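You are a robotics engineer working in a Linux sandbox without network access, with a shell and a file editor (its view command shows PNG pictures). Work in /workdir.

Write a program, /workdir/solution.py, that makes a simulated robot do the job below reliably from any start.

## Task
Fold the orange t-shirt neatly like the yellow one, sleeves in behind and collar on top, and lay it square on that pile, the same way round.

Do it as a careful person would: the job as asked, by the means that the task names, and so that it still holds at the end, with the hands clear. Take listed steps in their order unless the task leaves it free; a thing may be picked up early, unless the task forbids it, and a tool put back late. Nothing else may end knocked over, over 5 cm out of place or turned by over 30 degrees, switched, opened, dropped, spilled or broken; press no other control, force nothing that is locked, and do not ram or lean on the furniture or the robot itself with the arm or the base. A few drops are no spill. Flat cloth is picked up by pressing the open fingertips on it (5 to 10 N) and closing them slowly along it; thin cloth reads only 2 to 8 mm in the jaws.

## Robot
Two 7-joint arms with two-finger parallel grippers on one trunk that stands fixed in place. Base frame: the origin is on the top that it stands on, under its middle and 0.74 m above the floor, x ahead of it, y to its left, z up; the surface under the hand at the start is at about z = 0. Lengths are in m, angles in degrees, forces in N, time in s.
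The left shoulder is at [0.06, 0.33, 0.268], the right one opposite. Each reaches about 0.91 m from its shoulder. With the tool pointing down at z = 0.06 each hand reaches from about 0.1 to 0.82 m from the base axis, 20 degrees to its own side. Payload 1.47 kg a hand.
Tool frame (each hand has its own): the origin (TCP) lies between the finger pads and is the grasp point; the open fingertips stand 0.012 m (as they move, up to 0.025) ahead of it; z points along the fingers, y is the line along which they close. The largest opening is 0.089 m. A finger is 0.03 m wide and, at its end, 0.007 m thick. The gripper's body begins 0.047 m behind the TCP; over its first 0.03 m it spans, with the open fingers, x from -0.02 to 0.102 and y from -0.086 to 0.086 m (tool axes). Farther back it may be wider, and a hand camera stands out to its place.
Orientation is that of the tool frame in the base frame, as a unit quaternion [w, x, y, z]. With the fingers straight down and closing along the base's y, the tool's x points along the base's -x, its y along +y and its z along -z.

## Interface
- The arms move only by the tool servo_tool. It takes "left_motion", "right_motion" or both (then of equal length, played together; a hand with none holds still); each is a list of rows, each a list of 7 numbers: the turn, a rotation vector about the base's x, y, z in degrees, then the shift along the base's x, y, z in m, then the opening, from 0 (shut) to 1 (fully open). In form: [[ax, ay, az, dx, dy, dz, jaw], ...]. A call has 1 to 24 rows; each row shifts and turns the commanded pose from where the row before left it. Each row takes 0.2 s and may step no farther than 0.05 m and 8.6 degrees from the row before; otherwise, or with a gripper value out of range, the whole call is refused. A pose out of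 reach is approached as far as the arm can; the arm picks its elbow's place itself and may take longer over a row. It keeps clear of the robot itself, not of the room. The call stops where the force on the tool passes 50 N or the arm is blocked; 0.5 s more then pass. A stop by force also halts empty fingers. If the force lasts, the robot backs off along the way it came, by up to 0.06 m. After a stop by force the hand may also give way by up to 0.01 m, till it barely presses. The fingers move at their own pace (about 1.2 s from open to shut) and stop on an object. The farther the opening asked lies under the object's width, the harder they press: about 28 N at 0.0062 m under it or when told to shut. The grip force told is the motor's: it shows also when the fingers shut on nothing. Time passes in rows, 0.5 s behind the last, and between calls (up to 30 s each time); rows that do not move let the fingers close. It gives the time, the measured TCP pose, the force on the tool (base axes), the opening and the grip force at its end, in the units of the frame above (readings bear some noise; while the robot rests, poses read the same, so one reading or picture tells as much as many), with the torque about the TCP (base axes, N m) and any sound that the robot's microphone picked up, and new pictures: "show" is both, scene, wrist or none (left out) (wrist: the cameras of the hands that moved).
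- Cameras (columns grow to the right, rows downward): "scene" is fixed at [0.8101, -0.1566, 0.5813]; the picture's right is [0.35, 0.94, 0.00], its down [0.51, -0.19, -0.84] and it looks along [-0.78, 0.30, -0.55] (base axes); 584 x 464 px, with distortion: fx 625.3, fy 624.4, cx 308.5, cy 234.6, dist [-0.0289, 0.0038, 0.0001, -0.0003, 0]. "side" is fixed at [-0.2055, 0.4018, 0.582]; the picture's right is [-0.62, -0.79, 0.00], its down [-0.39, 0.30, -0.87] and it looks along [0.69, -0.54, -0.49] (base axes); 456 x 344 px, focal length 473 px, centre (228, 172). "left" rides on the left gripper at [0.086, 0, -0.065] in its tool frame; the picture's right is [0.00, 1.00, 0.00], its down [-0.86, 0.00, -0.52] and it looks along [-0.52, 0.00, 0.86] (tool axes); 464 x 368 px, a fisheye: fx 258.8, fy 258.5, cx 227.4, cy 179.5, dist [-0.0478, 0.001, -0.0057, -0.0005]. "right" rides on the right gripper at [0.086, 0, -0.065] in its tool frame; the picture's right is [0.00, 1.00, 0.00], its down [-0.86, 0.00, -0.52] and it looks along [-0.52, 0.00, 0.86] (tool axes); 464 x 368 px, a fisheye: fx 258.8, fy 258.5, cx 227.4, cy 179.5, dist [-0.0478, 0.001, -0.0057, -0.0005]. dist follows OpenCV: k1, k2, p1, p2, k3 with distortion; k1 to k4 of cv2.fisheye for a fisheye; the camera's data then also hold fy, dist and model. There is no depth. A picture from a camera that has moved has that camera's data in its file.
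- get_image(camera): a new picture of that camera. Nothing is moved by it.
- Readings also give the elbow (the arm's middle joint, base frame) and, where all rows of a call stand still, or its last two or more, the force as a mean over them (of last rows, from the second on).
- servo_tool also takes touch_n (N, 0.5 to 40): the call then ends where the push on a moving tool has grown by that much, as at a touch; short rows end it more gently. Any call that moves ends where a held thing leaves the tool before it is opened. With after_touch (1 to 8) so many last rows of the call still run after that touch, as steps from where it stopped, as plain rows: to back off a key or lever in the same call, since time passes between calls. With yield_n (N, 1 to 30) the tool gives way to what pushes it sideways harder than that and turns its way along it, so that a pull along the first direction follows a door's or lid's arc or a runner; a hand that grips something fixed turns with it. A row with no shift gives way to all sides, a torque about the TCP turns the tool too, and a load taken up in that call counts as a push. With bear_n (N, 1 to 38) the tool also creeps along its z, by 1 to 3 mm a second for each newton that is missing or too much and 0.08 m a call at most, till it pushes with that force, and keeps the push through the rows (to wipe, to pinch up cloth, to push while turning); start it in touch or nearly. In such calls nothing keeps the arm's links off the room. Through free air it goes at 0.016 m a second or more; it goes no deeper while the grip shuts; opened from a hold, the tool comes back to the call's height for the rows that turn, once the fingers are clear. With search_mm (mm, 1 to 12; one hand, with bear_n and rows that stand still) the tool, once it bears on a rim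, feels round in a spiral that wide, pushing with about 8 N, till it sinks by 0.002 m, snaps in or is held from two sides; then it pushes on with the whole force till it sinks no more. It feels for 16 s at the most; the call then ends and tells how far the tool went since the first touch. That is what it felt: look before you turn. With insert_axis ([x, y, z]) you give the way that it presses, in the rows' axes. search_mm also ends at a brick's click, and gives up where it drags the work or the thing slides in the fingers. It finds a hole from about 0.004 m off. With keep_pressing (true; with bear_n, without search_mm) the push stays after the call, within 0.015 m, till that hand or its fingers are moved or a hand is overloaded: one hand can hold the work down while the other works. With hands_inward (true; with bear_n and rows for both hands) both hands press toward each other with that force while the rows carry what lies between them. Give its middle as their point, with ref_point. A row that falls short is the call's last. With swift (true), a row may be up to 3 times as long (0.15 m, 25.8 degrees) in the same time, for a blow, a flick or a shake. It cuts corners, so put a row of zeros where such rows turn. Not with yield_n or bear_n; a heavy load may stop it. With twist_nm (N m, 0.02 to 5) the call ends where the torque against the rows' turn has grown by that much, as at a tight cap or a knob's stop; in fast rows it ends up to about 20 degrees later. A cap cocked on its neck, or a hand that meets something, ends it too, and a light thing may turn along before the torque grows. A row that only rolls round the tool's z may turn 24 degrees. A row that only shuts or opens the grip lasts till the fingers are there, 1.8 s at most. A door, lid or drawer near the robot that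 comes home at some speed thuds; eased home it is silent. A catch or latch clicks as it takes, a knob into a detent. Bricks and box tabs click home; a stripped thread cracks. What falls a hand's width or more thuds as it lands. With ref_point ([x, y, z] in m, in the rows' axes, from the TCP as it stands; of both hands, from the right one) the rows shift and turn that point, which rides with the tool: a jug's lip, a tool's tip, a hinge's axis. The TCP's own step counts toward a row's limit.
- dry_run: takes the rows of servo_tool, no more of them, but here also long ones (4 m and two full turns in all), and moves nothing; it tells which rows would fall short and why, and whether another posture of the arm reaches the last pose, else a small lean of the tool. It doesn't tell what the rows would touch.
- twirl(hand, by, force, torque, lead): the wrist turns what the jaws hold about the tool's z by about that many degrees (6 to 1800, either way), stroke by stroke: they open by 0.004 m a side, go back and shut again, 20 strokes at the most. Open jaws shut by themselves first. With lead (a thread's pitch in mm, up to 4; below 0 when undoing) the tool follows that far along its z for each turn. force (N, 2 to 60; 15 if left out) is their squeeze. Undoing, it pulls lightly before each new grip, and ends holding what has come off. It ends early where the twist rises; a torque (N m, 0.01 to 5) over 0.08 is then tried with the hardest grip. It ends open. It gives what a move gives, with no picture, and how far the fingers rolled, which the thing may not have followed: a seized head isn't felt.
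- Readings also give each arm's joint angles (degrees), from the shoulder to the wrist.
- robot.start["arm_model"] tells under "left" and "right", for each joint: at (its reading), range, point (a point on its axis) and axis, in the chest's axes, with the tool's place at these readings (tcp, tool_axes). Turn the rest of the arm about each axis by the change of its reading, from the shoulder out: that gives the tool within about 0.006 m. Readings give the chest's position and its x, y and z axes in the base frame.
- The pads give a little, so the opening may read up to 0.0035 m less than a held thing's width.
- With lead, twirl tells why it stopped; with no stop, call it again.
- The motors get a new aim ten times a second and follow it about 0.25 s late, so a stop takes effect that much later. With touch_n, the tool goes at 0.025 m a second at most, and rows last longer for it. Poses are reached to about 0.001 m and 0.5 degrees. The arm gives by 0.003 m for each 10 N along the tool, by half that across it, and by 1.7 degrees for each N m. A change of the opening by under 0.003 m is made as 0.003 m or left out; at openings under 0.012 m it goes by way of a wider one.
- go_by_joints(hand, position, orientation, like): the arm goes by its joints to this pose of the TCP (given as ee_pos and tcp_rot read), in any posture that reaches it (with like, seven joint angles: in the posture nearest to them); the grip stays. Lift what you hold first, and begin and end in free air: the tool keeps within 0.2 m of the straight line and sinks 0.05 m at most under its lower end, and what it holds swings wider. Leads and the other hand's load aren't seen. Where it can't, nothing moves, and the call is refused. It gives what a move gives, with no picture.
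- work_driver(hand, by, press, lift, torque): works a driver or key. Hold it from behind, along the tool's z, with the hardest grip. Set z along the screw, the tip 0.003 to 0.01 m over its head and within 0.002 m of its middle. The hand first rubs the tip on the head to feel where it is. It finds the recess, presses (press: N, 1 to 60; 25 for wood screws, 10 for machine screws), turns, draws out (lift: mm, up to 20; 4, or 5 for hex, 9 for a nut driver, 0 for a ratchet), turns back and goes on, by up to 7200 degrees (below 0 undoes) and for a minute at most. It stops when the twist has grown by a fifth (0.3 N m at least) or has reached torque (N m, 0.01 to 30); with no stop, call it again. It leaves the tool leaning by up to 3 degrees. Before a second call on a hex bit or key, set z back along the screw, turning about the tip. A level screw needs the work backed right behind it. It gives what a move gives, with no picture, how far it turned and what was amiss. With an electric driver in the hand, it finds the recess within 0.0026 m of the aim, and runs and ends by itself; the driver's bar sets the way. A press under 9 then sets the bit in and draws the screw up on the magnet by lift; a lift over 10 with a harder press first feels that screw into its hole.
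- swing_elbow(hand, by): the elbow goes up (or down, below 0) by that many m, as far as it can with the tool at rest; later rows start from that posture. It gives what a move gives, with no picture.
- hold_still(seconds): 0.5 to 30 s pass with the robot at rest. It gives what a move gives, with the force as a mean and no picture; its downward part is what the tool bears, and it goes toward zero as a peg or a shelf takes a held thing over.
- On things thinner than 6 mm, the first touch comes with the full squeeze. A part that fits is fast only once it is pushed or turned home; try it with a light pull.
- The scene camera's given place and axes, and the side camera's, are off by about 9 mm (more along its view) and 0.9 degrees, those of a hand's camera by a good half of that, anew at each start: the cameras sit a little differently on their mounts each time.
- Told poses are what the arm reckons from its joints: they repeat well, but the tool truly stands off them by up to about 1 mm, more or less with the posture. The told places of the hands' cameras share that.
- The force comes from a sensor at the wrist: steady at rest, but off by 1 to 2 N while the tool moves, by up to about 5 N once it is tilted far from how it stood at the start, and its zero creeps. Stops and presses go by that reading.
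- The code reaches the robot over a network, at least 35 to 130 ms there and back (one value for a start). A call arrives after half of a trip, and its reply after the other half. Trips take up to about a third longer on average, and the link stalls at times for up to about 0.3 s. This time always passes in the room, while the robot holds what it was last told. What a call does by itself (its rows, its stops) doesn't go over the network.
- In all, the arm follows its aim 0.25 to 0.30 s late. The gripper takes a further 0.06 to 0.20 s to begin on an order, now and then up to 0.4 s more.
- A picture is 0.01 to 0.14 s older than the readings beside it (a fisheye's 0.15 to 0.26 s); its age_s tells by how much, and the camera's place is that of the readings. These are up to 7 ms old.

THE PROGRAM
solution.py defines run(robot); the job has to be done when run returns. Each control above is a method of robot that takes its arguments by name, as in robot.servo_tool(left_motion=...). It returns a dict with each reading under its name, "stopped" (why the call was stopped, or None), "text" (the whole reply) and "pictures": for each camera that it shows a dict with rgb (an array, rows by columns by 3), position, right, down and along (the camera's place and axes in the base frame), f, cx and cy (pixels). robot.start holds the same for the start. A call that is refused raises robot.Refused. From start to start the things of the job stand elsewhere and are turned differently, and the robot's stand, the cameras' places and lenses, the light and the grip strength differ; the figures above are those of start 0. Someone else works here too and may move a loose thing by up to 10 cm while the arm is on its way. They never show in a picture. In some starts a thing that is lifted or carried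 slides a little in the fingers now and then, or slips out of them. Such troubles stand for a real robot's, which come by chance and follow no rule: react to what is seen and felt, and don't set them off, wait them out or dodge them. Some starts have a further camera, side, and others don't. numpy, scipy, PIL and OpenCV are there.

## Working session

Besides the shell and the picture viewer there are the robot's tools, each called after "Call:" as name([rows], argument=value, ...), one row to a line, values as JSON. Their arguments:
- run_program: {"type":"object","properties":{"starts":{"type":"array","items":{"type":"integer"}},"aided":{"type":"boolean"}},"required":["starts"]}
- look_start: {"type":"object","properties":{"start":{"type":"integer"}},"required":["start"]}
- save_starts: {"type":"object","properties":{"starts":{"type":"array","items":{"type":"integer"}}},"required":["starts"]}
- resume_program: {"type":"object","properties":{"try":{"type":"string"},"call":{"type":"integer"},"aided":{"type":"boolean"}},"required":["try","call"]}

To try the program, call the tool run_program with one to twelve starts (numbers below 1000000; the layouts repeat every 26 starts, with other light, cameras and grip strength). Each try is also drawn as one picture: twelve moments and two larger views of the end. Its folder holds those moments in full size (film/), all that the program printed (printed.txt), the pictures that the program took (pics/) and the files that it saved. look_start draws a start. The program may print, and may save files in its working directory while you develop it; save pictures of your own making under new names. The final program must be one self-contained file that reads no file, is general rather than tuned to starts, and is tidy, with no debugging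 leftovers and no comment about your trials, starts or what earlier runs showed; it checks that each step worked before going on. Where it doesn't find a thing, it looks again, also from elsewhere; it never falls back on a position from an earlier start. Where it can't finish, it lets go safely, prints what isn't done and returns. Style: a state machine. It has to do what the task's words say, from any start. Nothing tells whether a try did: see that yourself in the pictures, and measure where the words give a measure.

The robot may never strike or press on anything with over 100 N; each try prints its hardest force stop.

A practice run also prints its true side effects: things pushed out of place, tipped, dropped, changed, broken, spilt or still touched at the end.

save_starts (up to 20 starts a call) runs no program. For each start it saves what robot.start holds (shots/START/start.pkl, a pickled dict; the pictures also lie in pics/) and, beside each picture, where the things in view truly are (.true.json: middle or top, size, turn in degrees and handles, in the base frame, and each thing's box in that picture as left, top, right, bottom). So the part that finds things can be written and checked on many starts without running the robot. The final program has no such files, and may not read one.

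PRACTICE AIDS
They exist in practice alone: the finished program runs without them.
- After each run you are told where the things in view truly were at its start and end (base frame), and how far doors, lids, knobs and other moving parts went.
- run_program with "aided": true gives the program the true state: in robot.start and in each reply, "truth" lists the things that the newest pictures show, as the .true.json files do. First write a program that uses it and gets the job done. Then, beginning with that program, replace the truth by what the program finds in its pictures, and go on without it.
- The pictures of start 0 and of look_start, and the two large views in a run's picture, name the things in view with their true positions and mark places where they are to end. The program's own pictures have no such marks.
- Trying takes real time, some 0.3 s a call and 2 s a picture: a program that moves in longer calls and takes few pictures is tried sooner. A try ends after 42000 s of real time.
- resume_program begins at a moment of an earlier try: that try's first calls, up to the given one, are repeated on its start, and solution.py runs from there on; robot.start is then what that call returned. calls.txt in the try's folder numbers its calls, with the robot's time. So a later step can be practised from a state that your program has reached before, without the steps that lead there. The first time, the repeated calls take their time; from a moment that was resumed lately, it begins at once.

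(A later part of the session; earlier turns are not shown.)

```bash
cd /workdir; cat src/6_plan*
```

```text
# -------------------------------------------------------------------------------------- planning

PINCH_Z, LAY_Z = 0.03, 0.04
EDGE_INSET = 0.005  # of a grip from the cloth's edge; a deeper one leaves the edge turned over
CORNER_HALF = 0.066  # half the distance of the hands on the corners of the folded shirt
TURNS = list(itertools.product((1, 0, -1), (0, 1, 2)))
HOLDS = list(itertools.product((1, -1), TURNS))
CLOSE_HOLDS = [hold for hold in HOLDS if hold[1] != (0, 1)]  # side by side, the cameras cannot both be inward
# The ways to hang the shirt: the left one of the two grips on the pattern, the way along the pattern in
# which the hands then lay it out, and how far it hangs down. A blind hold is reckoned as one near the top.
HANGS = {"hem": ((0.14, EDGE_INSET), -1, 0.42), "blind": ((0.125, 0.355), 1, 0.36)}
GRIPS = {"hem": "hem", "edge": "hem", "shoulders": "blind", "tips": "blind"}  # as which way each grip is reckoned
HANG_COST, ONE_HAND_COST, OVER_PILE_COST, TOW_COST = 4.0, 10.0, 12.0, 14.0
LATTICE = np.array([0.025, 0.025, 15.0])  # the steps between the frames that are weighed
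PACKET_LENGTH = 0.215
HANG_CARE, FLAP_CARE, PACKET_CARE = 0.3, 1.5, 6.0
FLAP_GRIPS = np.array([(0.15, 0.018), (0.19, 0.295)])  # at the corner of the hem and at the end of the sleeve
BODY_RIM = np.array([(side * a, b) for side in (1, -1) for a, b in
                     [(0.05, 0.425), (0.13, 0.385), *itertools.product((0.05, BODY_HALF), np.arange(0, 0.36, 0.06))]])
HEM_RIM = BODY_RIM[BODY_RIM[:, 1] < 0.1]
SLEEVE_RIM = np.array([(0.2, 0.24), (0.21, 0.29), (0.19, 0.35), (-0.2, 0.24), (-0.21, 0.29), (-0.19, 0.35)])


def plain_cost(room, poses, care):
    """The burden of poses as they are; hopeless ones are not worked out."""
    out, line = poses[..., :2] - SHOULDERS[:, :2], poses[..., 0, :2] - poses[..., 1, :2]
    turns = poses[..., 3] - bearing(out)
    low, high = np.array(WRIST_RANGE).T
    hopeful = ((turns > low) & (turns < high) & (norm(out) < 0.9)).all((0, -1)) & (line[..., 1] > -0.77 * norm(line)).all(0)
    costs = np.full(poses.shape[:-2], 9 * BLOCKED)
    if hopeful.any():
        costs[:, hopeful] = burden(room, poses[:, hopeful], care)
    return costs


def least_cost(room, ways, levels, care, extras=0.0):
    """For each case, the worst burden on the best way. The poses are given by ways, stages and cases.

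    Where every way is blocked, the hands are twisted and leant to see whether that frees one.
    """
    poses = np.swapaxes(ways, 0, 1)
    costs = plain_cost(room, poses, care)
    totals = costs.max(0) + extras
    doubtful = (totals.min(0) >= BLOCKED) & (totals < 3.5 * BLOCKED) & (totals.argsort(0).argsort(0) < 3)
    for cost, stage, level in zip(costs, poses, levels):
        rows = doubtful & (cost >= BLOCKED)
        if rows.any():
            cost[rows] = 2 + eased(room, stage[rows, None], 1, level=level, care=care, rounds=5, samples=16)[1]
            doubtful &= cost < BLOCKED
    return (costs.max(0) + extras).min(0)


def lone_cost(room, pick, put, closing):
    """How awkward it is for the better hand to take cloth at pick and put it down, its jaws closing along that bearing."""
    return np.maximum(lone_strains(room, np.c_[pick, closing], 1.0), lone_strains(room, np.c_[put, closing], 0.0)).min(-1)


def lone_strains(room, frames, level):
    """The strain of either hand, either way round, on the table at these frames, its jaws closing along them."""
    xy, closing = frames[:, :2], frames[:, 2]
    return np.stack([arm_strain(room, hand, stance(hand, xy, LAY_Z - 0.01 * level, wrist_yaw(hand, xy, closing + turn), 0.0, level))[0]
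                     for hand, turn in itertools.product((0, 1), (90, -90))], -1)


def roughly(cost_of, frames):
    """The costs of frames; if they are many, those of the nearest points of the lattice."""
    if len(frames) < 200:
        return cost_of(frames)
    cells = np.round(frames / LATTICE)
    cells[:, 2] %= 360 / LATTICE[2]
    cells, back = np.unique(cells, axis=0, return_inverse=True)
    return cost_of(cells * LATTICE)[back.ravel()]


def tow_courses(length):
    """Courses of frames, seen from the first, through which a folded piece follows as its near end is pulled."""
    bends = [*itertools.product((-1, 0, 1), repeat=2), (0.5, 0.5), (-0.5, -0.5)]
    for travel, bend in itertools.product((0.06, 0.12, 0.2, 0.3), bends):
        turns = np.r_[0, np.cumsum(np.repeat(bend, 4))] / 8 * min(28 * travel / length ** 2, 110)
        pivots = np.r_[[[0, 0]], np.cumsum(heading((turns[1:] + turns[:-1]) / 2), 0)] * -travel / 8
        yield np.c_[pivots + 0.65 * length * (heading(0) - heading(turns)), turns]


def placed(frames, course):
    """A course that is seen from its first frame, begun at each of these frames."""
    frames = frames[:, None]
    return np.dstack([on_table(frames, course[:, 1], course[:, 0]), frames[..., 2] + course[:, 2]])


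def alike(frames, frame, distance, angle):
    return (norm(frames[:, :2] - frame[:2]) < distance) & (abs(wrap(frames[:, 2] - frame[2])) < angle)


def pair_on(frames, across, along, z):
    """The pair poses with the left hand at this place in the frames and the right hand opposite."""
    return pair_at(on_table(frames, across, along), on_table(frames, -across, along), z)


class Pile:
    """The pile of folded shirts. Its frame runs from the middle of the folded edge to the collar."""

    def __init__(self, box, top):
        self.box, self.top = box, top
        self.frame, self.width, self.length = box.bounds()
        self.middle = on_table(self.frame, 0, self.length / 2)

    def outside(self, xy):
        """How far places lie outside the pile's outline."""
        across, along = in_frame(self.frame, xy)
        return np.maximum(abs(across) - self.width / 2, abs(along - self.length / 2) - self.length / 2)

    def landing(self, left_side, half=CORNER_HALF):
        """The course of pair poses that draws the hanging, folded shirt over the collar's end onto the pile."""
        beyond = self.length + 0.04
        places = np.r_[[(beyond, self.length + 0.03)], between((beyond, self.length + 0.015), (0.06, 0.042), 9),
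                       [(0.026, 0.032)]]
        return np.array([pair_on(self.frame, left_side * half, along, self.top + z) for along, z in places])


class Planner:
    """Where to lay the shirt so that it can be folded there, and by which grips to get it there.

    A hold is the side of the pattern that the left hand is on as the shirt lies face down, and the turns
    of the hands. A face is 1 for face down and -1 for face up.
    """

    def __init__(self, room, pile):
        self.room, self.pile = room, pile
        lattice = np.mgrid[0.2:0.7:0.025, -0.45:0.46:0.025, 0:360:15]
        middles = lattice.reshape(3, -1).T
        frames = np.c_[middles[:, :2] - 0.21 * heading(middles[:, 2]), middles[:, 2]]
        cramped = np.minimum(self.cramped(frames), self.over_pile(frames))
        keep = np.argsort(cramped + 8 * norm(middles[:, :2] - (0.35, 0)))[:2000]
        keep = keep[cramped[keep] < BLOCKED]
        self.frames = frames[keep]

        def with_margin(costs):
            """Raise the costs of places whose neighbours are bad, as the cloth falls only roughly as planned."""
            sums = np.zeros((2, len(frames)))
            sums[0, keep], sums[1, keep] = np.minimum(costs, BLOCKED), 1
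            total, count = (ndimage.uniform_filter(part.reshape(lattice.shape[1:]), 3, mode="wrap") for part in sums)
            return costs + 0.15 * total.ravel()[keep] / count.ravel()[keep]

        self.pick, self.lay = {}, {}
        for grip, (side, turns) in itertools.product(HANGS, HOLDS):
            course = self.course(self.frames, grip, side)
            stages = [pair_stance(pairs, turns) for pairs in course[[-1, -4, 1, 12]]]
            self.lay[grip, side, turns] = cramped[keep] + least_cost(room, [stages], [0.0] * 4, HANG_CARE)
            if grip == "hem":
                stages = [pair_stance(raised(course[-1], PINCH_Z - LAY_Z), turns, 1.0)]
                self.pick[side, turns] = with_margin(least_cost(room, [stages], [1.0], HANG_CARE))
        ways = [(side, turns) for side, turns in CLOSE_HOLDS if abs(pile.landing(side)[0, 3] - 90) < 140]
        legs = np.array([pair_stance(pile.landing(side), turns) for side, turns in ways])
        landings = dict(zip(ways, eased(room, legs, 2, care=PACKET_CARE, samples=60)[1]))
        self.landings = {key: cost - min(landings.values()) for key, cost in landings.items()}
        self.fold = with_margin(self.fold_cost(self.frames)) + self.cramped(self.frames) - cramped[keep]
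        self.onward, self.shunned = {}, np.zeros((0, 3))
        self.look_ahead()

    def look_ahead(self):
        """Work out, for each face and place, what remains to be done if the shirt is next hung by its hem."""
        self.onward = {face: np.full(len(self.frames), 9 * BLOCKED) for face in (1, -1)}
        for _ in range(3):
            held = {hold: self.choices(*hold).min(initial=9 * BLOCKED) for hold in HOLDS}
            self.onward = {face: np.min([self.pick[side, turns] + held[side * face, turns] for side, turns in HOLDS], 0)
                           for face in (1, -1)}

    def shun(self, frame):
        """Make places like this one dearer, as the shirt lay flat there and could not be folded."""
        self.shunned = np.r_[self.shunned, [frame]]
        for key in self.lay:
            self.lay[key] = self.lay[key] + 10 * alike(self.frames, frame, 0.035, 10) + 5 * alike(self.frames, frame, 0.07, 25)
        self.look_ahead()

    def suits(self, frame):
        """Whether a shirt that lies flat in this frame can be folded there."""
        return not alike(self.shunned, frame, 0.02, 6).any() and self.fold_cost(frame)[0] < BLOCKED

    def holds_for(self, room, pile):
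        """Whether the pile and the other things still stand as they did for this plan."""
        near = (norm(room.grid.xy - (0.3, 0)) < 0.45) & (np.maximum(room.floor, self.room.floor) < 0.1)
        return (norm(pile.middle - self.pile.middle) < 0.01 and abs(wrap(pile.frame[2] - self.pile.frame[2])) < 5
                and np.percentile(abs(room.floor - self.room.floor)[near], 95) < 0.02)

    @staticmethod
    def course(frames, grip, side):
        """The pair poses by which the hanging shirt is laid into these frames, from just above the table on."""
        (across, along), way, drop = HANGS[grip]
        places = np.r_[[(drop, drop + 0.04)], between((drop, drop), (0, 0), 20)]
        return np.array([pair_on(frames, side * across, along - way * back, LAY_Z + z) for back, z in places])

    def choices(self, side, turns):
        """For each place where a shirt held by its hem may be laid, face down and face up, the cost of all the rest."""
        return HANG_COST + np.array([self.lay["hem", side, turns] + np.minimum(self.fold, self.onward[1]),
                                     self.lay["hem", -side, turns] + self.onward[-1]])

    def blind_choices(self, turns):
        """The same for a hold on unknown places, which is taken to leave the hem trailing, either side up."""
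        rests = np.array([self.onward[face] for face in (1, -1)])
        rest = np.minimum(rests, rests.min() + 20).mean(0) + rests.min(0) - rests.min()
        return HANG_COST + np.array([self.lay["blind", side, turns] + rest for side in (1, -1)])

    def best_places(self, costs, count=2):
        """The cheapest places that lie well apart."""
        costs = costs.copy()
        for _ in range(count if len(costs) else 0):
            best = np.argmin(costs)
            yield best
            costs[alike(self.frames, self.frames[best], 0.06, 20)] = np.inf

    def clearance(self, field, frames, rim):
        return self.room.grid.read(field, on_table(frames[:, None], *rim.T)).min(1)

    def cramped(self, frames, field=None):
        """How short of room the flat shirt is in these frames."""
        body, sleeves = (self.clearance(self.room.floor if field is None else field, frames, rim) for rim in (BODY_RIM, SLEEVE_RIM))
        return tightness(body + 0.012, 0.06, 8) + tightness(sleeves + 0.05, 0.075, 4)

    def over_pile(self, frames):
        """The same for a shirt that is only to be taken up again, and may lie on the pile but for its hem."""
        return OVER_PILE_COST + self.cramped(frames, self.room.bare) + tightness(self.clearance(self.room.low, frames, HEM_RIM), 0.06, 8)

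    def fold_cost(self, frames):
        """How awkward it is to fold in both sides, to halve the shirt and to move it to the pile from these frames."""
        frames = np.atleast_2d(frames)
        total = 2 * BLOCKED * (self.clearance(self.room.floor, frames, BODY_RIM) < -0.025)
        for step in (self.flap_cost, lambda part: self.flap_cost(part, -1),
                     lambda part: self.with_tows(part, BODY_LENGTH, self.strip_cost)):
            left = total < BLOCKED
            if left.any():
                total[left] += step(frames[left])
        return total

    def tow_costs(self, frames, length, cost_of):
        """For each course and each frame, the cost of towing a piece of this length and of the rest of the job."""
        rim = np.array(list(itertools.product((-0.085, 0.085), np.linspace(0, length, 5))))
        costs, ends = [], []
        for course in tow_courses(length):
            rows = placed(frames, course[::2])
            room = self.clearance(self.room.floor, rows.reshape(-1, 3), rim).reshape(len(frames), -1)
            costs.append(TOW_COST + 10 * norm(course[-1, :2]) + abs(np.diff(course[:, 2])).sum() / 40
                         + tightness(room.min(1) - np.minimum(room[:, 0], 0) + 0.004, 0.03, 3))
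            ends.append(rows[:, -1])
        costs, ends = np.array(costs), np.array(ends)
        first = np.broadcast_to(lone_strains(self.room, frames, 1.0), (*costs.shape, 4))
        left = (costs < BLOCKED) & (first.min(-1) < BLOCKED)
        costs[~left] += BLOCKED
        if left.any():
            last = roughly(lambda part: lone_strains(self.room, part, 0.0), ends[left])
            costs[left] += np.maximum(first[left], last).min(-1) + roughly(cost_of, ends[left])
        return costs

    def with_tows(self, frames, length, cost_of):
        """The costs of going on with a piece at these frames, after towing it elsewhere if that is better."""
        costs = cost_of(frames)
        dear = costs > 2 * TOW_COST
        if dear.any():
            costs[dear] = np.minimum(costs[dear], self.tow_costs(frames[dear], length, cost_of).min(0))
        return costs

    def flap_cost(self, frames, side=1):
        picks = [on_table(frames, side * across, along) for across, along in FLAP_GRIPS]
        puts = [on_table(frames, side * (self.pile.width - across), along) for across, along in FLAP_GRIPS]
        ways = [(pair_stance(pair_at(*picks[::order], PINCH_Z), turns, 1.0), pair_stance(pair_at(*puts[::order], LAY_Z), turns))
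                for order, turns in HOLDS]
        singly = sum(lone_cost(self.room, pick, put, frames[:, 2] + 90) for pick, put in zip(picks, puts))
        return np.minimum(least_cost(self.room, ways, (1.0, 0.0), FLAP_CARE), ONE_HAND_COST + singly)

    def strip_cost(self, frames):
        """How awkward it is to halve a shirt whose sides are folded in, and then to move it to the pile."""
        ways = [[pair_stance(pair_on(frames, side * CORNER_HALF, along, LAY_Z), turns, level)
                 for along, level in ((0.008, 1.0), (0.37, 0.0))] for side, turns in CLOSE_HOLDS]
        costs = least_cost(self.room, ways, (1.0, 0.0), PACKET_CARE / 2)
        left = costs < BLOCKED
        if left.any():
            creases = np.c_[on_table(frames[left], 0, BODY_LENGTH - PACKET_LENGTH), frames[left, 2]]
            costs[left] += self.with_tows(creases, PACKET_LENGTH, self.packet_cost)
        return costs

    def packet_cost(self, frames):
        """How awkward it is to move the halved shirt to the pile."""
        ways = [[pair_stance(pair_on(frames, side * CORNER_HALF, 0.016, LAY_Z), turns, 1.0)] for side, turns in CLOSE_HOLDS]
        landings = [[self.landings.get((-side, turns), 5 * BLOCKED)] for side, turns in CLOSE_HOLDS]
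        return least_cost(self.room, ways, (1.0,), PACKET_CARE, np.array(landings))
```

```bash
cd /workdir; cat src/9_job*
```

```text
# --------------------------------------------------------------------------------------- the job

MOST_HANGS = 7
MOST_SETBACKS = 6
MOST_LANDINGS = 2
MOST_TOWS = 4  # in the course of one folding
SLIMNESS = 0.025  # by so much the shirt is folded narrower than the pile, since it spreads as it is moved
HEM_SLACK, SLEEVE_SLACK = -0.009, 0.009  # how far short of its mirror image a corner or a sleeve is put down


class Job:
    """A state machine: each state checks what the last one left, does one step and names the state to follow."""

    def __init__(self, robot):
        self.arms = Arms(robot)
        self.eyes = Eyes(self.arms)
        self.hands = Hands(self.arms, self.eyes)
        self.pile = self.pile_top = self.planner = self.shape = self.fit = None
        self.piece = None  # the frame of the partly folded shirt
        self.tows = []  # the ways to pull it to a better place, and the state to go on with there
        self.stuck = False  # whether the arms could not go on with it where it lies
        self.history = []  # the grips of the hangs since the shirt was last in disorder
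        self.gripped = None  # the frame at which the last hang ended
        self.laid = None  # the direction in which it should have left the shirt
        self.folded = []  # its sides that are folded in
        self.hangs = self.towings = self.landings = self.setbacks = self.snags = 0
        self.undone = "the shirt is not folded and not on the pile"
        self.random = np.random.default_rng(1)

    def prepare(self):
        """Find the shirt and the pile, and trim the cameras."""
        self.arms.rise(0.38)
        self.eyes.survey()
        room = self.eyes.room
        self.eyes.calibrate((room.middle(room.shirt) + room.middle(room.pile)) / 2)
        return self.gauge

    def gauge(self):
        """Feel how high the pile is."""
        self.eyes.survey()
        room = self.eyes.room
        places = room.grid.xy[room.grid.grown(room.pile, -0.05)]
        if not len(places):
            raise Setback("the pile is not to be seen")
        self.pile_top = self.hands.feel(places[::len(places) // 6 + 1])
        log("felt", self.pile_top)  #DEV
        if self.pile_top < 0.008:
            raise Setback("the pile was not where it had been seen")
        return self.inspect

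    def take_stock(self):
        """Map the room anew, and measure the pile unless the shirt covers it where it stood."""
        self.eyes.survey(self.pile)
        if not self.eyes.room.pile_covered:
            self.pile = self.eyes.pile(self.pile_top)
        self.eyes.room.add_pile(self.pile)
        if not (self.planner and self.planner.holds_for(self.eyes.room, self.pile)):
            self.planner = Planner(self.eyes.room, self.pile)

    def inspect(self):
        """Tell whether the shirt lies flat and face down, at a place where it can be folded."""
        self.take_stock()
        room = self.eyes.room
        before, middle = self.shape, room.middle(room.shirt)
        self.shape = self.eyes.shirt(middle, 0.005 + room.height(middle))
        if self.snags and before and norm(self.shape.middle - before.middle) > 0.03:
            self.history, self.laid = [], None
        self.fit = fit = self.shape.fit(self.laid)
        keep("look", shape_image(self.shape, fit))  #DEV
        stash("look", self.shape, fit=(fit.frame, fit.scale), room={k: v.astype(np.float16) if getattr(v, "dtype", 0) == np.float32 else v for k, v in vars(self.eyes.room).items()}, pile=(self.pile.frame, self.pile.width, self.pile.length))  #DEV
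        log("fit", fit.frame, fit.scale, fit.score, fit.cover, np.array(fit.sleeves) * 1e4, "print", self.shape.shows_print, np.array([v for k, v in sorted(fit.parts.items())]).round(1), "foldcost", self.planner.fold_cost(fit.frame)[0])  #DEV
        if self.lies_flat() and not self.shape.shows_print:
            if self.planner.suits(fit.frame):
                self.folded, self.history, self.laid, self.towings, self.stuck = [], [], None, 0, False
                return self.fold_side
            self.planner.shun(fit.frame)
        if self.hangs >= MOST_HANGS:
            return None
        return self.spread if self.snags < 2 else self.fetch

    def lies_flat(self):
        return self.fit.is_flat(max(0.83 - 0.02 * self.history.count("hem"), 0.74))

    def grips(self):
        """Pairs of places to hang the shirt by: the kind of grip, the places, and a doubt."""
        shape, fit = self.shape, self.fit
        in_vain = 0 if self.lies_flat() else len(list(itertools.takewhile("hem".__eq__, self.history[::-1])))
        if fit.shows_hem():
            corners = on_table(fit.frame, np.array([1, -1]) * HANGS["hem"][0][0] * fit.scale[0], -0.01)
            yield "hem", [shape.inside(corner, EDGE_INSET) for corner in corners], 12 * in_vain
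        if fit.shows_shoulders():
            corners = on_table(fit.frame, np.array([1, -1]) * 0.13, 0.362 * fit.scale[1])
            yield "shoulders", [shape.inside(corner, 0.012) for corner in corners], 16
        if self.history:
            edges = [(a, b, doubt + 60 * max(0.35 + in_frame(self.gripped, (a + b) / 2)[1], 0)) for a, b, doubt in shape.edges()]
            for a, b, doubt in sorted(edges, key=lambda edge: edge[2])[:4 + 2 * self.snags]:
                ends = a + 0.017 * unit(b - a), b + 0.017 * unit(a - b)
                yield "edge", [shape.inside(end, EDGE_INSET + 0.002) for end in ends], 5 + doubt + 30 * (fit.score > 0.7)
        tips = [shape.inside(corner, 0.015) for corner in shape.corners()]
        pairs = sorted(itertools.combinations(tips, 2), key=lambda pair: -norm(pair[0] - pair[1]))
        for rank, (a, b) in enumerate(pairs[:4 + 3 * self.snags]):
            yield "tips", [a, b], 50 + 5 * rank + 30 * (fit.score > 0.7)

    def hang_plans(self):
        """Ways to hang and lay the shirt, the most promising first."""
        room, planner, face = self.eyes.room, self.planner, -1 if self.shape.shows_print else 1
        options = []
        for (grip, places, doubt), (side, turns) in itertools.product(self.grips(), HOLDS):
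            pick = pair_at(*places[::side], PINCH_Z + room.height(places))
            strained = least_cost(room, [[pair_stance(pick, turns, 1.0)]], (1.0,), HANG_CARE)[0]
            if pick[4] < 0.06 or strained >= BLOCKED:
                continue
            doubt += strained + 400 * room.height(places) + self.random.uniform(0, 8 * self.snags)
            sides, choices = (((side * face, -side * face), planner.choices(side * face, turns)) if GRIPS[grip] == "hem"
                              else ((1, -1), planner.blind_choices(turns)))
            for laid_side, costs in zip(sides, choices):
                options += [(doubt + costs[place], grip, pick, laid_side, turns, planner.frames[place])
                            for place in planner.best_places(costs)]
        for cost, grip, pick, side, turns, frame in sorted(options, key=lambda option: option[0]):
            course = planner.course(frame, GRIPS[grip], side)
            over = np.r_[(2 * pick[:2] + course[0, :2]) / 3, course[0, 2], (2 * pick[3] + course[0, 3]) / 3, pick[4]]
            yield *self.hands.hanging(cost, pick, over, course, turns), grip

    def spread(self):
        """Hang the shirt from both hands and lay it out again."""
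        grip, course = self.hands.hang(self.hang_plans())
        self.gripped = np.r_[course[-1, :2], bearing((course[-1] - course[0])[:2])]
        self.laid = None if grip == "edge" else self.gripped[2] + 180 * (grip == "hem")
        self.history.append(grip)
        self.hangs, self.snags = self.hangs + 1, 0
        return self.inspect

    def fetch(self):
        """Where both hands cannot get at the shirt, pull it to the roomiest place with one."""
        shape, room, frames = self.shape, self.eyes.room, self.planner.frames
        if not len(frames):
            raise Setback("there is no room to spread the shirt")
        middles = on_table(frames, 0, 0.21)
        goal = middles[np.argmin(self.planner.cramped(frames) + 20 * norm(middles - (0.38, 0)))]
        tips = [shape.inside(corner, 0.015) for corner in shape.corners()]
        start = max(tips, key=lambda tip: min(room.grid.read(room.floor, tip), 0.1) + self.random.uniform(0, 0.03))
        self.hangs, self.snags, self.history, self.laid = self.hangs + 1, 0, [], None
        self.hands.drag([(np.r_[start, PINCH_Z + room.height(start)], np.r_[goal + 0.1 * unit(goal - start), 0.06], 0.3)])
        return self.inspect

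    def side_shows(self, side):
        """Look at the spread shirt again, and tell whether the sleeve on this side still lies out."""
        self.shape = self.eyes.shirt(on_table(self.fit.frame, 0, 0.21))
        self.fit = fit = self.shape.refined(self.fit.frame, self.fit.scale, self.folded)
        log("side", fit.frame, fit.scale, fit.score, np.array(fit.sleeves) * 1e4, "extents", [[round(1000 * self.shape.reach(fit.frame, s, u - 0.01, u + 0.01)) for u in (0.02, 0.08, 0.14, 0.2, 0.26, 0.32, 0.36)] for s in (1, -1)], in_frame(fit.frame, self.shape.rim)[1].min(), in_frame(fit.frame, self.shape.rim)[1].max())  #DEV
        self.piece = fit.frame
        keep("flap", shape_image(self.shape, fit))  #DEV
        stash("flap", self.shape, fit=(fit.frame, fit.scale))  #DEV
        return fit.score > 0.5 and self.shape.reach(fit.frame, side, 0.25, 0.33) > BODY_HALF - 0.01

    def inward(self, side, place, slack):
        """The move that takes the cloth at a place over the line along which this side is to be folded."""
        start = self.shape.inside(place, EDGE_INSET + 0.001)
        across, along = in_frame(self.fit.frame, start)
        if -side in self.folded:
            first = np.median([self.shape.reach(self.fit.frame, -side, u, u + 0.02) for u in np.arange(0.04, 0.34, 0.03)])
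            slack += np.clip(self.pile.width - SLIMNESS - 2 * first, -0.016, 0.016)
        end = on_table(self.fit.frame, side * (self.pile.width + slack) - across, along)
        log("flap", side, across, along, "to", in_frame(self.fit.frame, end)[0])  #DEV
        return np.r_[start, PINCH_Z + self.eyes.room.height(start)], np.r_[end, LAY_Z + 0.002], 0.38 * norm(end - start)

    def sleeve_moves(self, side):
        """Moves that fold the sleeve in, each with a doubt: the farther from its end the grip, the greater."""
        frame, rim = self.fit.frame, self.shape.rim
        along = in_frame(frame, rim)[1]
        cuff = self.shape.tip(heading(frame[2] + side * 80), rim[(along > 0.25) & (along < 0.33)])
        return [(doubt, self.inward(side, on_table([*cuff, frame[2]], -side * back, aside), SLEEVE_SLACK))
                for back, aside, doubt in ((0, 0, 0), (0, 0.025, 5), (0, -0.025, 5), (0.04, 0, 12))]

    def fold_side(self):
        """Take a corner of the hem and the sleeve above it, and fold that side over onto the back."""
        side = -self.folded[0] if self.folded else 1
        if not self.side_shows(side):
            return self.inspect
        reach = self.shape.reach(self.fit.frame, side, 0.01, 0.05)
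        if reach < BODY_HALF - 0.025:
            return self.inspect
        corner = self.inward(side, on_table(self.fit.frame, side * reach, 0.019), HEM_SLACK)
        try:
            self.hands.fold([(doubt, [corner, sleeve]) for doubt, sleeve in self.sleeve_moves(side)], FLAP_CARE)
        except OutOfReach:
            self.hands.drag([corner], folding=True)
            self.folded.append(side)
            return self.fold_sleeve
        self.folded.append(side)
        return self.halve if len(self.folded) == 2 else self.fold_side

    def fold_sleeve(self):
        """Where there is no room for both hands, one folds the sleeve in after the corner."""
        side = self.folded[-1]
        if not self.side_shows(side):
            return self.inspect
        self.hands.drag([move for _, move in self.sleeve_moves(side)[:3]], folding=True)
        return self.halve if len(self.folded) == 2 else self.fold_side

    def halve(self):
        """Fold the hem up to the shoulders."""
        shape = self.eyes.shirt(on_table(self.piece, 0, 0.21), 0.01)
        box = Box(shape, self.piece[2])
        length = box.length + box.proud[0]
        log("strip", box.frame, box.width, box.length, box.fill, box.proud, "extents", [[round(1000 * shape.reach(box.frame, s, u - 0.01, u + 0.01)) for u in (0.02, 0.08, 0.14, 0.2, 0.26, 0.32, 0.36)] for s in (1, -1)])  #DEV
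        keep("strip", shape_image(shape, box=box))  #DEV
        stash("strip", shape, frame=box.frame)  #DEV
        if not self.promising(box, BODY_LENGTH):
            return self.inspect
        if self.worth_towing(box.frame, BODY_LENGTH, self.planner.strip_cost):
            return self.tow_strip
        crease = length - self.pile.length - 0.008
        across = np.array([side * max(shape.reach(box.frame, side, 0.01, 0.04) - 0.016, 0.062) for side in (1, -1)])
        starts, ends = (on_table(box.frame, across, along) for along in (0.008, min(2 * crease - 0.008, length - 0.03)))
        self.hands.fold([(0, [(np.r_[start, PINCH_Z + 0.002], np.r_[end, 0.05], 0.135) for start, end in zip(starts, ends)])],
                        PACKET_CARE / 2)
        self.piece, self.stuck = np.r_[on_table(box.frame, 0, crease), box.frame[2]], False
        return self.stack

    def worth_towing(self, frame, length, cost_of):
        """Whether a partly folded shirt had better be pulled elsewhere; if so, note the best ways."""
        here = BLOCKED if self.stuck else min(cost_of(frame[None])[0], BLOCKED)
        if here < 2 * TOW_COST or self.towings >= MOST_TOWS:
            return False
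        costs, courses = self.planner.tow_costs(frame[None], length, cost_of)[:, 0], list(tow_courses(length))
        self.tows = [(costs[k], placed(frame[None], courses[k])[0]) for k in np.argsort(costs)[:6] if costs[k] < here]
        log("tows", here, np.sort(costs)[:6].round())  #DEV
        return bool(self.tows)

    def tow_strip(self):
        """Pull the shirt by its hem to where both hands can halve it."""
        self.towings += 1
        self.piece, self.stuck = self.hands.tow(self.tows, 0.008, 0.4), False
        return self.halve

    def tow_packet(self):
        """Pull the halved shirt by its folded edge to where both hands can take it to the pile."""
        self.towings += 1
        self.piece, self.stuck = self.hands.tow(self.tows, 0.016, 0.55), False
        return self.stack

    def promising(self, box, length):
        """Whether a partly folded shirt, meant to be this long, can still turn out neat."""
        return (-0.045 < box.width - self.pile.width < 0.03 and abs(box.length - length) < 0.045
                and box.proud[1:].max() < 0.03 and box.fill > 0.9)

    def stack(self):
        """Take the folded shirt by its folded edge and turn it over onto the pile."""
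        self.take_stock()
        shape = self.eyes.shirt(on_table(self.piece, 0, 0.11), 0.012)
        box = Box(shape, self.piece[2])
        log("packet", box.frame, box.width, box.length, box.fill, box.proud)  #DEV
        keep("packet", shape_image(shape, box=box))  #DEV
        stash("packet", shape, frame=self.piece)  #DEV
        if not self.promising(box, self.pile.length):
            return self.inspect
        if self.worth_towing(box.frame, PACKET_LENGTH, self.planner.packet_cost):
            return self.tow_packet
        half, plans = max(box.width / 2 - 0.016, 0.062), []
        for side, turns in CLOSE_HOLDS:
            pick = pair_on(box.frame, side * half, 0.016, PINCH_Z + 0.006)
            course = self.pile.landing(-side, half)
            plans.append(self.hands.hanging(0, pick, pair_on(box.frame, side * half, 0.09, course[0, 2]), course, turns))
        self.hands.carry(plans)
        self.landings += 1
        return self.check

    def check(self):
        """Measure the shirt against the pile under it; if it is not neat, begin again."""
        pile = self.pile
        shape = self.eyes.shirt(pile.middle, pile.top + 0.01)
        box = Box(shape, pile.frame[2])
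        across, along = in_frame(pile.frame, shape.rim)
        beyond = np.array([along.max() - pile.length, across.max() - pile.width / 2, -along.min(), -across.min() - pile.width / 2])
        motif = np.array(in_frame(box.frame, shape.print_cells if shape.shows_print else shape.cells))
        flaws = {"it stands out over the pile": beyond.max() > 0.014,
                 "it lies short of the pile's edge": (beyond - np.maximum(box.proud - pile.box.proud, 0)).min() < -0.022,
                 "its size is not the pile's": abs(beyond[:2] + beyond[2:]).max() > 0.021,
                 "a part of it sticks out": (box.proud - (0.004, 0, 0, 0)).max() > 0.014,
                 "it is not square": abs(wrap(box.frame[2] - pile.frame[2])) > 5 or box.fill < 0.95,
                 "its collar is not on top in the middle": (not shape.shows_print or motif[1].mean() > 0.08
                                                            or abs(motif[0].min() + motif[0].max()) > 0.04)}
        self.undone = "; ".join(flaw for flaw, found in flaws.items() if found)
        log("result", np.array(in_frame(self.pile.frame, box.frame[:2])), wrap(box.frame[2] - self.pile.frame[2]), box.width, box.length, box.fill, box.proud, "beyond", beyond, "motif", (motif[0].min() + motif[0].max()) / 2, motif[1].mean(), self.undone or "NEAT")  #DEV
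        keep("result", shape_image(shape, box=self.pile))  #DEV
        stash("result", shape, pile=dict(frame=pile.frame, width=pile.width, length=pile.length))  #DEV
        if not self.undone or self.landings >= MOST_LANDINGS:
            return None
        self.undone = "the shirt is not folded and not on the pile"
        return self.inspect

    def let_go(self):
        """Lower what the hands hold, open them and lift them clear."""
        arms = self.arms
        shut = [hand for hand in (0, 1) if arms.jaws[hand] < 0.05]
        if shut:
            low = arms.poses.copy()
            low[shut, 2] = np.minimum(low[shut, 2], 0.1)
            leg = between(arms.poses, low, 12)
            arms.move([leg[:max(np.cumprod(strain(self.eyes.room, leg) < 2 * BLOCKED).sum(), 1)]])
            arms.grip(shut, (0.4, 0.4))
        arms.rise(0.14)

    def after_setback(self, state, setback):
        """The state to go on with. A step that looks before it acts is tried again, unless it is out of reach."""
        self.let_go()
        self.setbacks += 1
        if self.setbacks > MOST_SETBACKS:
            self.undone += f" ({setback})"
            return None
        if state in (self.spread, self.fetch):
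            self.snags += 1
            return self.inspect
        if state in (self.tow_strip, self.tow_packet):
            return self.halve if state == self.tow_strip else self.stack
        if isinstance(setback, OutOfReach) and state in (self.halve, self.stack) and not self.stuck:
            self.stuck = True
        elif isinstance(setback, OutOfReach) and state in (self.fold_side, self.fold_sleeve, self.halve, self.stack):
            self.planner.shun(self.fit.frame)
            return self.inspect
        return state

    def run(self):
        state = self.prepare
        while state:
            log("STATE", state.__name__, self.arms.reading["time_s"])  #DEV
            try:
                state = state()
            except Setback as setback:
                log("SETBACK", setback)  #DEV
                state = self.after_setback(state, setback)
        print("Not done: " + self.undone if self.undone else "The shirt lies folded on the pile.")


def run(robot):
    Job(robot).run()
```

```bash
cd /workdir; cat src/8_hands* src/7_eyes*
```

```text
# ------------------------------------------------------------------------------- handling cloth

FINGER_HALF_WIDTH = 0.015
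WIDEST = {"hem": 0.15, "blind": 0.18}  # half the distance to which the hands part to draw the shirt taut
TRAILING_LEAN = 20.0  # as cloth is put down the fingers point back along it, so that its end falls flat


def by_fingertips(leg, hands):
    """The leg shifted so that leaning fingers meet the table where upright ones would."""
    leg = leg.copy()
    for hand in hands:
        closing, ahead = heading(leg[:, hand, 3] + 90), heading(leg[:, hand, 3])
        roll, pitch = (np.radians((leg[:, hand, 4:] * axis).sum(-1)) for axis in (closing, ahead))
        leg[:, hand, :2] -= TIP * np.sin(roll)[:, None] * closing
        leg[:, hand, 2] += TIP * (np.cos(np.hypot(roll, pitch)) - 1) + 0.8 * FINGER_HALF_WIDTH * abs(np.sin(pitch))
    return leg


def arc(start, end, height, count=13):
    """Rows from start to end, with z in the third column going over an arc of this height."""
    angles = np.linspace(0, np.pi, count)
    rows = start + np.outer((1 - np.cos(angles)) / 2, end - start)
    rows[:, 2] += height * np.sin(angles)
    return rows


def trailing(way, count):
    return -TRAILING_LEAN * np.outer(np.clip(np.linspace(-0.5, 1.2, count), 0, 1), unit(way))


class Hands:
    """The ways to take up cloth and put it down."""

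    def __init__(self, arms, eyes):
        self.arms, self.eyes = arms, eyes
        self.random = np.random.default_rng(2)

    def choose(self, plans, care=0.0, hands_of=lambda plan: (0, 1)):
        """Of plans (cost, legs, levels, ...) in rising cost, the one that the arms can follow best, eased."""
        room, plans = self.eyes.room, iter(plans)
        for _ in range(5):
            tried = []
            for plan in itertools.islice(plans, 8):
                path, worst = eased_path(room, plan[1], plan[2], hands_of(plan), care=care)
                tried.append((plan[0] + worst, len(tried), worst, path, plan))
                if min(tried)[0] < plan[0] + 2:
                    break
            log("choose", np.array([(t[4][0], t[2]) for t in tried]).round().astype(int).tolist()) if tried else 0  #DEV
            for rank, (_, _, worst, path, plan) in enumerate(sorted(tried)):
                if worst < BLOCKED:
                    self.arms.get_ready(room, path[0][0], 45, 0.09)
                    others = variations(room, path, plan[2], hands_of(plan), self.random, care)
                    for legs in itertools.chain([path], itertools.islice(others, 12 * (rank < 2))):
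                        legs = [by_fingertips(leg, hands_of(plan)) for leg in legs]
                        if self.can_follow(legs):
                            return legs, plan
        raise OutOfReach("the arms cannot make this move")

    def can_follow(self, path):
        return any(self.arms.in_reach(approach + path) for approach in self.arms.routes(self.eyes.room, path[0][0])[:2])

    def ranked(self, plans, care):
        """The hopeful plans, in the order of their costs and of the burdens where they take up and put down the cloth."""
        ends = [[plan[1][leg][-1] for plan in plans] for leg in (0, -1)]
        costs = least_cost(self.eyes.room, [ends], (1.0, 0.0), care) + [plan[0] for plan in plans]
        return [plans[index] for index in np.argsort(costs)[:12] if costs[index] < 3.5 * BLOCKED]

    def pinch(self, hands, down, opening):
        """Go down this leg, press the open fingertips on the cloth and close them."""
        arms = self.arms
        arms.travel(self.eyes.room, down[0], jaw=opening)
        free = arms.pushes
        arms.move([down], hands=hands, stride=0.02, touch_n=9)
        if norm((arms.poses - down[-1])[:, :2]).max() > 0.015:
            raise Setback("a hand fell short")
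        for hand in hands:
            if arms.poses[hand, 2] > PINCH_Z + 0.014 and arms.pushes[hand] < free[hand] + 3:
                lower = arms.poses.copy()
                lower[hand, 2] = PINCH_Z + 0.004
                arms.move([lower[None]], hands=(hand,), stride=0.004, touch_n=4)
        arms.grip(hands, (opening, opening / 2, 0), bear_n=7)
        if not self.holds(hands):
            raise Setback("the fingers caught no cloth")

    def holds(self, hands):
        return self.arms.widths[list(hands)].min() > EMPTY

    def put_down(self, hands, leg, way, opening=0.35, stride=0.045):
        """Carry the cloth along the leg, let go and draw the fingers off it."""
        self.arms.follow([leg], hands=hands, stride=stride)
        held = self.holds(hands)
        self.arms.grip(hands, (opening, opening))
        away = np.repeat(self.arms.poses[None], 2, 0)
        for hand in hands:
            away[:, hand, :3] += np.c_[np.outer((0.018, 0.03), unit(way)), (0.015, 0.07)]
        self.arms.move([away[:1], away[1:]], hands=hands, stride=0.025)
        if not held:
            raise Setback("the cloth slipped from the fingers")

    def alone(self, courses, level, tilt=0.0):
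        """The hand that can best follow one of these courses while the other keeps aside, its legs and that course.

        A course is a cost and rows of points; a fourth column gives the bearing along which the jaws close.
        """
        room, plans = self.eyes.room, []
        for (cost, rows), hand in itertools.product(courses, (0, 1)):
            xy, middle = rows[:, :2], rows[len(rows) // 2]
            if len(middle) > 3:
                yaws = [rows[:, 3] - middle[3] + wrist_yaw(hand, middle[:2], middle[3] + turn) for turn in (90, -90)]
            else:
                yaws = [bearing(xy - SHOULDERS[hand, :2]) + turn for turn in (180, 130, 230)]
            for yaw in yaws:
                twist = stance(hand, xy, rows[:, 2], yaw, tilt, level)[2, 3] - yaw[2]
                poses = stance(hand, xy, rows[:, 2], yaw + twist, tilt, level)
                legs = [np.stack([poses, np.tile(aside, (len(poses), 1))][::1 - 2 * hand], 1)
                        for aside in parking(room, 1 - hand)]
                costs = [strain(room, leg).max() for leg in legs]
                leg = legs[np.argmin(np.round(costs))]
                plans.append((cost + min(costs) / 20 + abs(twist) / 10, [leg[:3], leg[3:]], [1, level[3:]], rows, hand))
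        path, (*_, rows, hand) = self.choose(sorted(plans, key=lambda plan: plan[0]), hands_of=lambda plan: plan[-1:])
        return hand, path, rows

    def drag(self, moves, folding=False):
        """Take the cloth with one hand and carry it over an arc, by one of these moves (start, end, height)."""
        courses = [np.r_[between(raised(start, 0.05), start, 3), arc(start, end, height)] for start, end, height in moves]
        way, count = (moves[0][1] - moves[0][0])[:2], len(courses[0]) - 3
        if folding:
            courses = [np.c_[rows, np.full(len(rows), bearing(way))] for rows in courses]
        hand, (down, over), _ = self.alone([(0, rows) for rows in courses], np.r_[1, 1, 1, np.linspace(1, 0, count)],
                                           np.r_[np.zeros((3, 2)), trailing(way, count)])
        self.pinch((hand,), down, 0.4)
        self.put_down((hand,), over, way, stride=0.03)

    def tow(self, options, inset, opening):
        """Pull a folded piece by the middle of its near end, along one of these courses of frames; give the last frame."""
        courses = []
        for cost, frames in options:
            rows = np.c_[on_table(frames, 0, inset), np.full(len(frames), PINCH_Z + 0.007), frames[:, 2]]
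            courses.append((cost, np.r_[between(raised(rows[0], 0.05), raised(rows[0], -0.005), 3), rows]))
        level = np.r_[1, 1, 1, np.linspace(1, 0, len(options[0][1]))]
        hand, (down, along), rows = self.alone(courses, level)
        log("tow", hand, rows[3], rows[-1])  #DEV
        self.pinch((hand,), down, opening)
        self.put_down((hand,), along, -heading(rows[-1, 3]), stride=0.012)
        return np.r_[rows[-1, :2] - inset * heading(rows[-1, 3]), rows[-1, 3]]

    def feel(self, places):
        """The height of what lies at one of these places, by a light touch of the shut fingertips."""
        arms = self.arms
        hand, (down, _), _ = self.alone([(0, between([*xy, 0.17], [*xy, 0.11], 6)) for xy in places], np.ones(6))
        arms.travel(self.eyes.room, down[0], jaw=0.0)
        deep = down[-1:].copy()
        deep[:, hand, 2] -= 0.11
        arms.move([down], hands=(hand,), touch_n=3) or arms.move([deep], hands=(hand,), stride=0.002, touch_n=3)
        lean = np.radians(norm(arms.poses[hand, 4:]))
        height = arms.poses[hand, 2] - TIP * np.cos(lean) - FINGER_HALF_WIDTH * np.sin(lean)
        arms.move([down[:1]], jaw=0.4, hands=(hand,))
        return height

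    def fold(self, options, care):
        """Take the cloth with both hands and fold it over, by one of these options: a doubt and two moves."""
        room, plans = self.eyes.room, []
        way = sum(end - start for start, end, _ in options[0][1])[:2]
        for (doubt, moves), (order, turns) in itertools.product(options, HOLDS):
            points = np.stack([arc(*move) for move in moves[::order]], 1)
            level = np.linspace(1, 0, len(points))
            over = pair_at(points[:, 0, :2], points[:, 1, :2], 0.0)
            over[:, 2], over[:, 3] = points[..., 2].mean(1), wrap(over[:, 3], over[0, 3])
            legs = [pair_stance(between(raised(over[0], 0.05), over[0], 3), turns, 1.0),
                    pair_stance(over, turns, level, trailing(way, len(over)))]
            legs[1][..., 2] = points[..., 2]
            legs[0][..., 2] += legs[1][0, :, 2] - over[0, 2]
            plans.append((doubt, legs, [1, level]))
        (down, over), _ = self.choose(self.ranked(plans, care), care)
        self.pinch((0, 1), down, 0.4)
        self.put_down((0, 1), over, way, stride=0.03)

    def hanging(self, cost, pick, over, course, turns):
        """The plan to take cloth up at the pair pose pick, lift it by way of over, and lay it along the course."""
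        room = self.eyes.room
        up = np.r_[between(pick, over, 7)[:-1], between(over, np.r_[course[0, :4], pick[4]], 7)]
        level = np.clip(np.linspace(1, -2, len(up)), 0, 1)
        legs = [pair_stance(between(raised(pick, 0.05), pick, 3), turns, 1.0), pair_stance(up, turns, level),
                self.laying_leg(course, turns)]
        swept = np.concatenate([between(*leg[:, :2], 5) for leg in legs[1][3:]])
        cost += tightness(room.grid.read(room.tall, swept).min() + 0.01, 0.12, 4)
        return cost, legs, [1, level, 0], course, turns

    @staticmethod
    def laying_leg(course, turns):
        return pair_stance(course, turns, 0.0, trailing(course[-1, :2] - course[0, :2], len(course)))

    def stretch(self, most):
        """Part the hands till the cloth between them is taut; give half their distance."""
        arms = self.arms
        line = arms.poses[0, :2] - arms.poses[1, :2]
        outward = np.zeros((2, 6))
        outward[:, :2] = np.outer((1, -1), unit(line))
        leg = arms.poses + np.arange(0, max(most - norm(line) / 2, 0.001), 0.0025)[:, None, None] * outward
        leg = leg[:max(np.cumprod(strain(self.eyes.room, leg) < BLOCKED).sum(), 1)]
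        stopped = arms.move([leg], hands=(0, 1), stride=0.0025, touch_n=3) if len(leg) > 1 else None
        if stopped:
            arms.move([(arms.poses - 0.002 * outward)[None]], hands=(0, 1))
        tips = arms.poses[:, :3] + TIP * attitude(arms.poses).apply([0, 0, 1])
        return norm(tips[0] - tips[1]) / 2

    def hang(self, plans):
        """Hang the shirt from both hands, draw it taut and lay it out; give the grip and the course taken."""
        (down, up, lay), (*_, course, turns, grip) = self.choose(plans, HANG_CARE)
        log("hang", grip, "pick", down[-1, :, :2].ravel(), "start", course[1], "end", course[-1], turns)  #DEV
        self.pinch((0, 1), down, 0.4)
        self.arms.follow([up], hands=(0, 1))
        if self.holds((0, 1)):
            taut = self.stretch(WIDEST[GRIPS[grip]])
            log("taut", taut)  #DEV
            for half in np.linspace(taut, min(taut, course[0, 4]), 3):
                leg = self.laying_leg(np.c_[course[:, :4], np.full(len(course), half)], turns)
                (leg,), worst = eased_path(self.eyes.room, [leg], [0], start=self.arms.poses, care=HANG_CARE)
                leg = by_fingertips(leg, (0, 1))
                if worst < BLOCKED and self.arms.in_reach([leg]):
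                    lay = leg
                    break
        self.put_down((0, 1), lay, course[-1, :2] - course[0, :2])
        return grip, course

    def carry(self, plans):
        """Lift the folded shirt by its folded edge, let it come to rest and lay it down slowly."""
        (down, up, lay), (*_, course, turns) = self.choose(self.ranked(plans, PACKET_CARE), PACKET_CARE)
        log("hang packet", "pick", down[-1, :, :2].ravel(), "start", course[0], "end", course[-1], turns)  #DEV
        self.pinch((0, 1), down, 0.55)
        self.arms.follow([up], hands=(0, 1), stride=0.03)
        self.arms.robot.hold_still(seconds=1.0)
        self.put_down((0, 1), lay, course[-1, :2] - course[0, :2], stride=0.02)


# ------------------------------------------------------------------------------ going to look

STATIONS = ((0.36, 0.16), (0.42, 0.45))  # of the left camera; the right one stands opposite
FAR_STATIONS = ((0.62, 0.2), (0.2, 0.7))


class Eyes:
    """The hands' cameras, and the map of the room that they give."""

    def __init__(self, arms):
        self.arms = arms
        self.room = Room()
        self.trims = np.zeros((2, 2))

    def view(self, hand):
        reply = self.arms.robot.get_image(camera=HANDS[hand])
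        return View(reply["pictures"][HANDS[hand]], self.trims[hand])

    def go_to(self, poses):
        self.arms.get_ready(self.room, poses, 100, 0.25)
        self.arms.travel(self.room, poses, jaw=1.0)

    def survey(self, known_pile=None):
        """Map the room, from farther out too if the shirt or the pile does not show."""
        views = []
        for stations in (STATIONS, FAR_STATIONS):
            for x, y in stations:
                poses = np.array([eye_pose(hand, np.array([x, side * y])) for hand, side in enumerate((1, -1))])
                self.go_to(poses)
                views += [self.view(hand) for hand in (0, 1)]
            self.room = Room(views, known_pile)
            keep("room", room_image(self.room)) if x > 0.4 else 0  #DEV
            if self.room.shirt.any() and self.room.pile.any():
                return
        raise Setback("the shirt or the pile is not to be seen")

    def look(self, hand, xy, turn=180.0):
        options = np.array([[eye_pose(hand, xy, turn), aside][::1 - 2 * hand] for aside in parking(self.room, 1 - hand)])
        self.go_to(options[np.argmin(strain(self.room, options).round())])
        return self.view(hand)

    def looks(self, xy):
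        """Views of a place from above, the best first."""
        hands = np.argsort(abs(norm(xy - SHOULDERS[:, :2]) - 0.48))
        for turn, hand in itertools.product((180.0, 110.0, 250.0), hands):
            try:
                yield self.look(int(hand), xy, turn)
            except Setback:
                continue

    def calibrate(self, xy):
        """Trim each camera by turning it over an easy spot from which it sees this place."""
        grid = Grid(xy - 0.45, xy + 0.45, 0.004)
        known = self.room.grid.read(self.room.allowed.astype(float), grid.xy) > 0.99
        turns = (90.0, 180.0, 270.0)
        for hand in (0, 1):
            def awkwardness(spot):
                poses = np.array([eye_pose(hand, spot, turn) for turn in turns])
                return arm_strain(self.room, hand, poses)[0].max() + 20 * norm(spot - xy)

            spot = min(SHOULDERS[hand, :2] + 0.46 * heading(np.arange(-60, 61, 6)), key=awkwardness)
            self.trims[hand] = camera_trim([self.look(hand, spot, turn) for turn in turns], grid, known)
        log("trims", self.trims.ravel())  #DEV

    def outline(self, xy, z, mask_of, least_area):
        """The outline of a thing round xy at this height, from as many views as it takes to see it whole."""
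        grid = Grid(xy - 0.42, xy + 0.42, 0.002)
        allowed = self.room.grid.read(self.room.allowed.astype(float), grid.xy) > 0.5
        colours = None
        for view in self.looks(xy):
            first = view if colours is None else first  #DEV
            seen = view.from_above(grid, z)
            colours = colours.completed(seen) if colours else seen
            mask = mask_of(grid, colours, allowed)
            if mask.sum() * grid.cell ** 2 > least_area and colours.seen[grid.grown(mask, 0.008)].all():
                shape = Outline(grid, mask, colours.green)
                shape.view, shape.z = first, z  #DEV
                return shape
        raise Setback("a shirt does not show whole")

    def shirt(self, xy, z=0.005):
        shape = self.outline(xy, z, shirt_mask, 0.008)
        return shape if norm(shape.middle - xy) < 0.07 else self.outline(shape.middle, z, shirt_mask, 0.008)

    def pile(self, top):
        """The pile. Its collar is at the end where the neck makes a notch in the yellow shirt's outline."""
        shape = self.outline(self.room.middle(self.room.pile), top - 0.011, yellow_mask, 0.02)
        longest = np.linalg.svd(shape.cells - shape.middle, full_matrices=False)[2][0]
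        box = Box(shape, bearing(longest), 25)
        along = in_frame(box.frame, shape.notches())[1]
        ends = [(along < 0.03).sum(), (along > box.length - 0.03).sum()]
        if ends[0] > ends[1]:
            box = Box(shape, box.frame[2] + 180, 2)
        keep("pile", shape_image(shape, box=box))  #DEV
        log("pile", box.middle, wrap(box.frame[2]), box.width, box.length, "z", top, "ends", np.array(ends), "fill", box.fill, box.proud)  #DEV
        return Pile(box, top)
```

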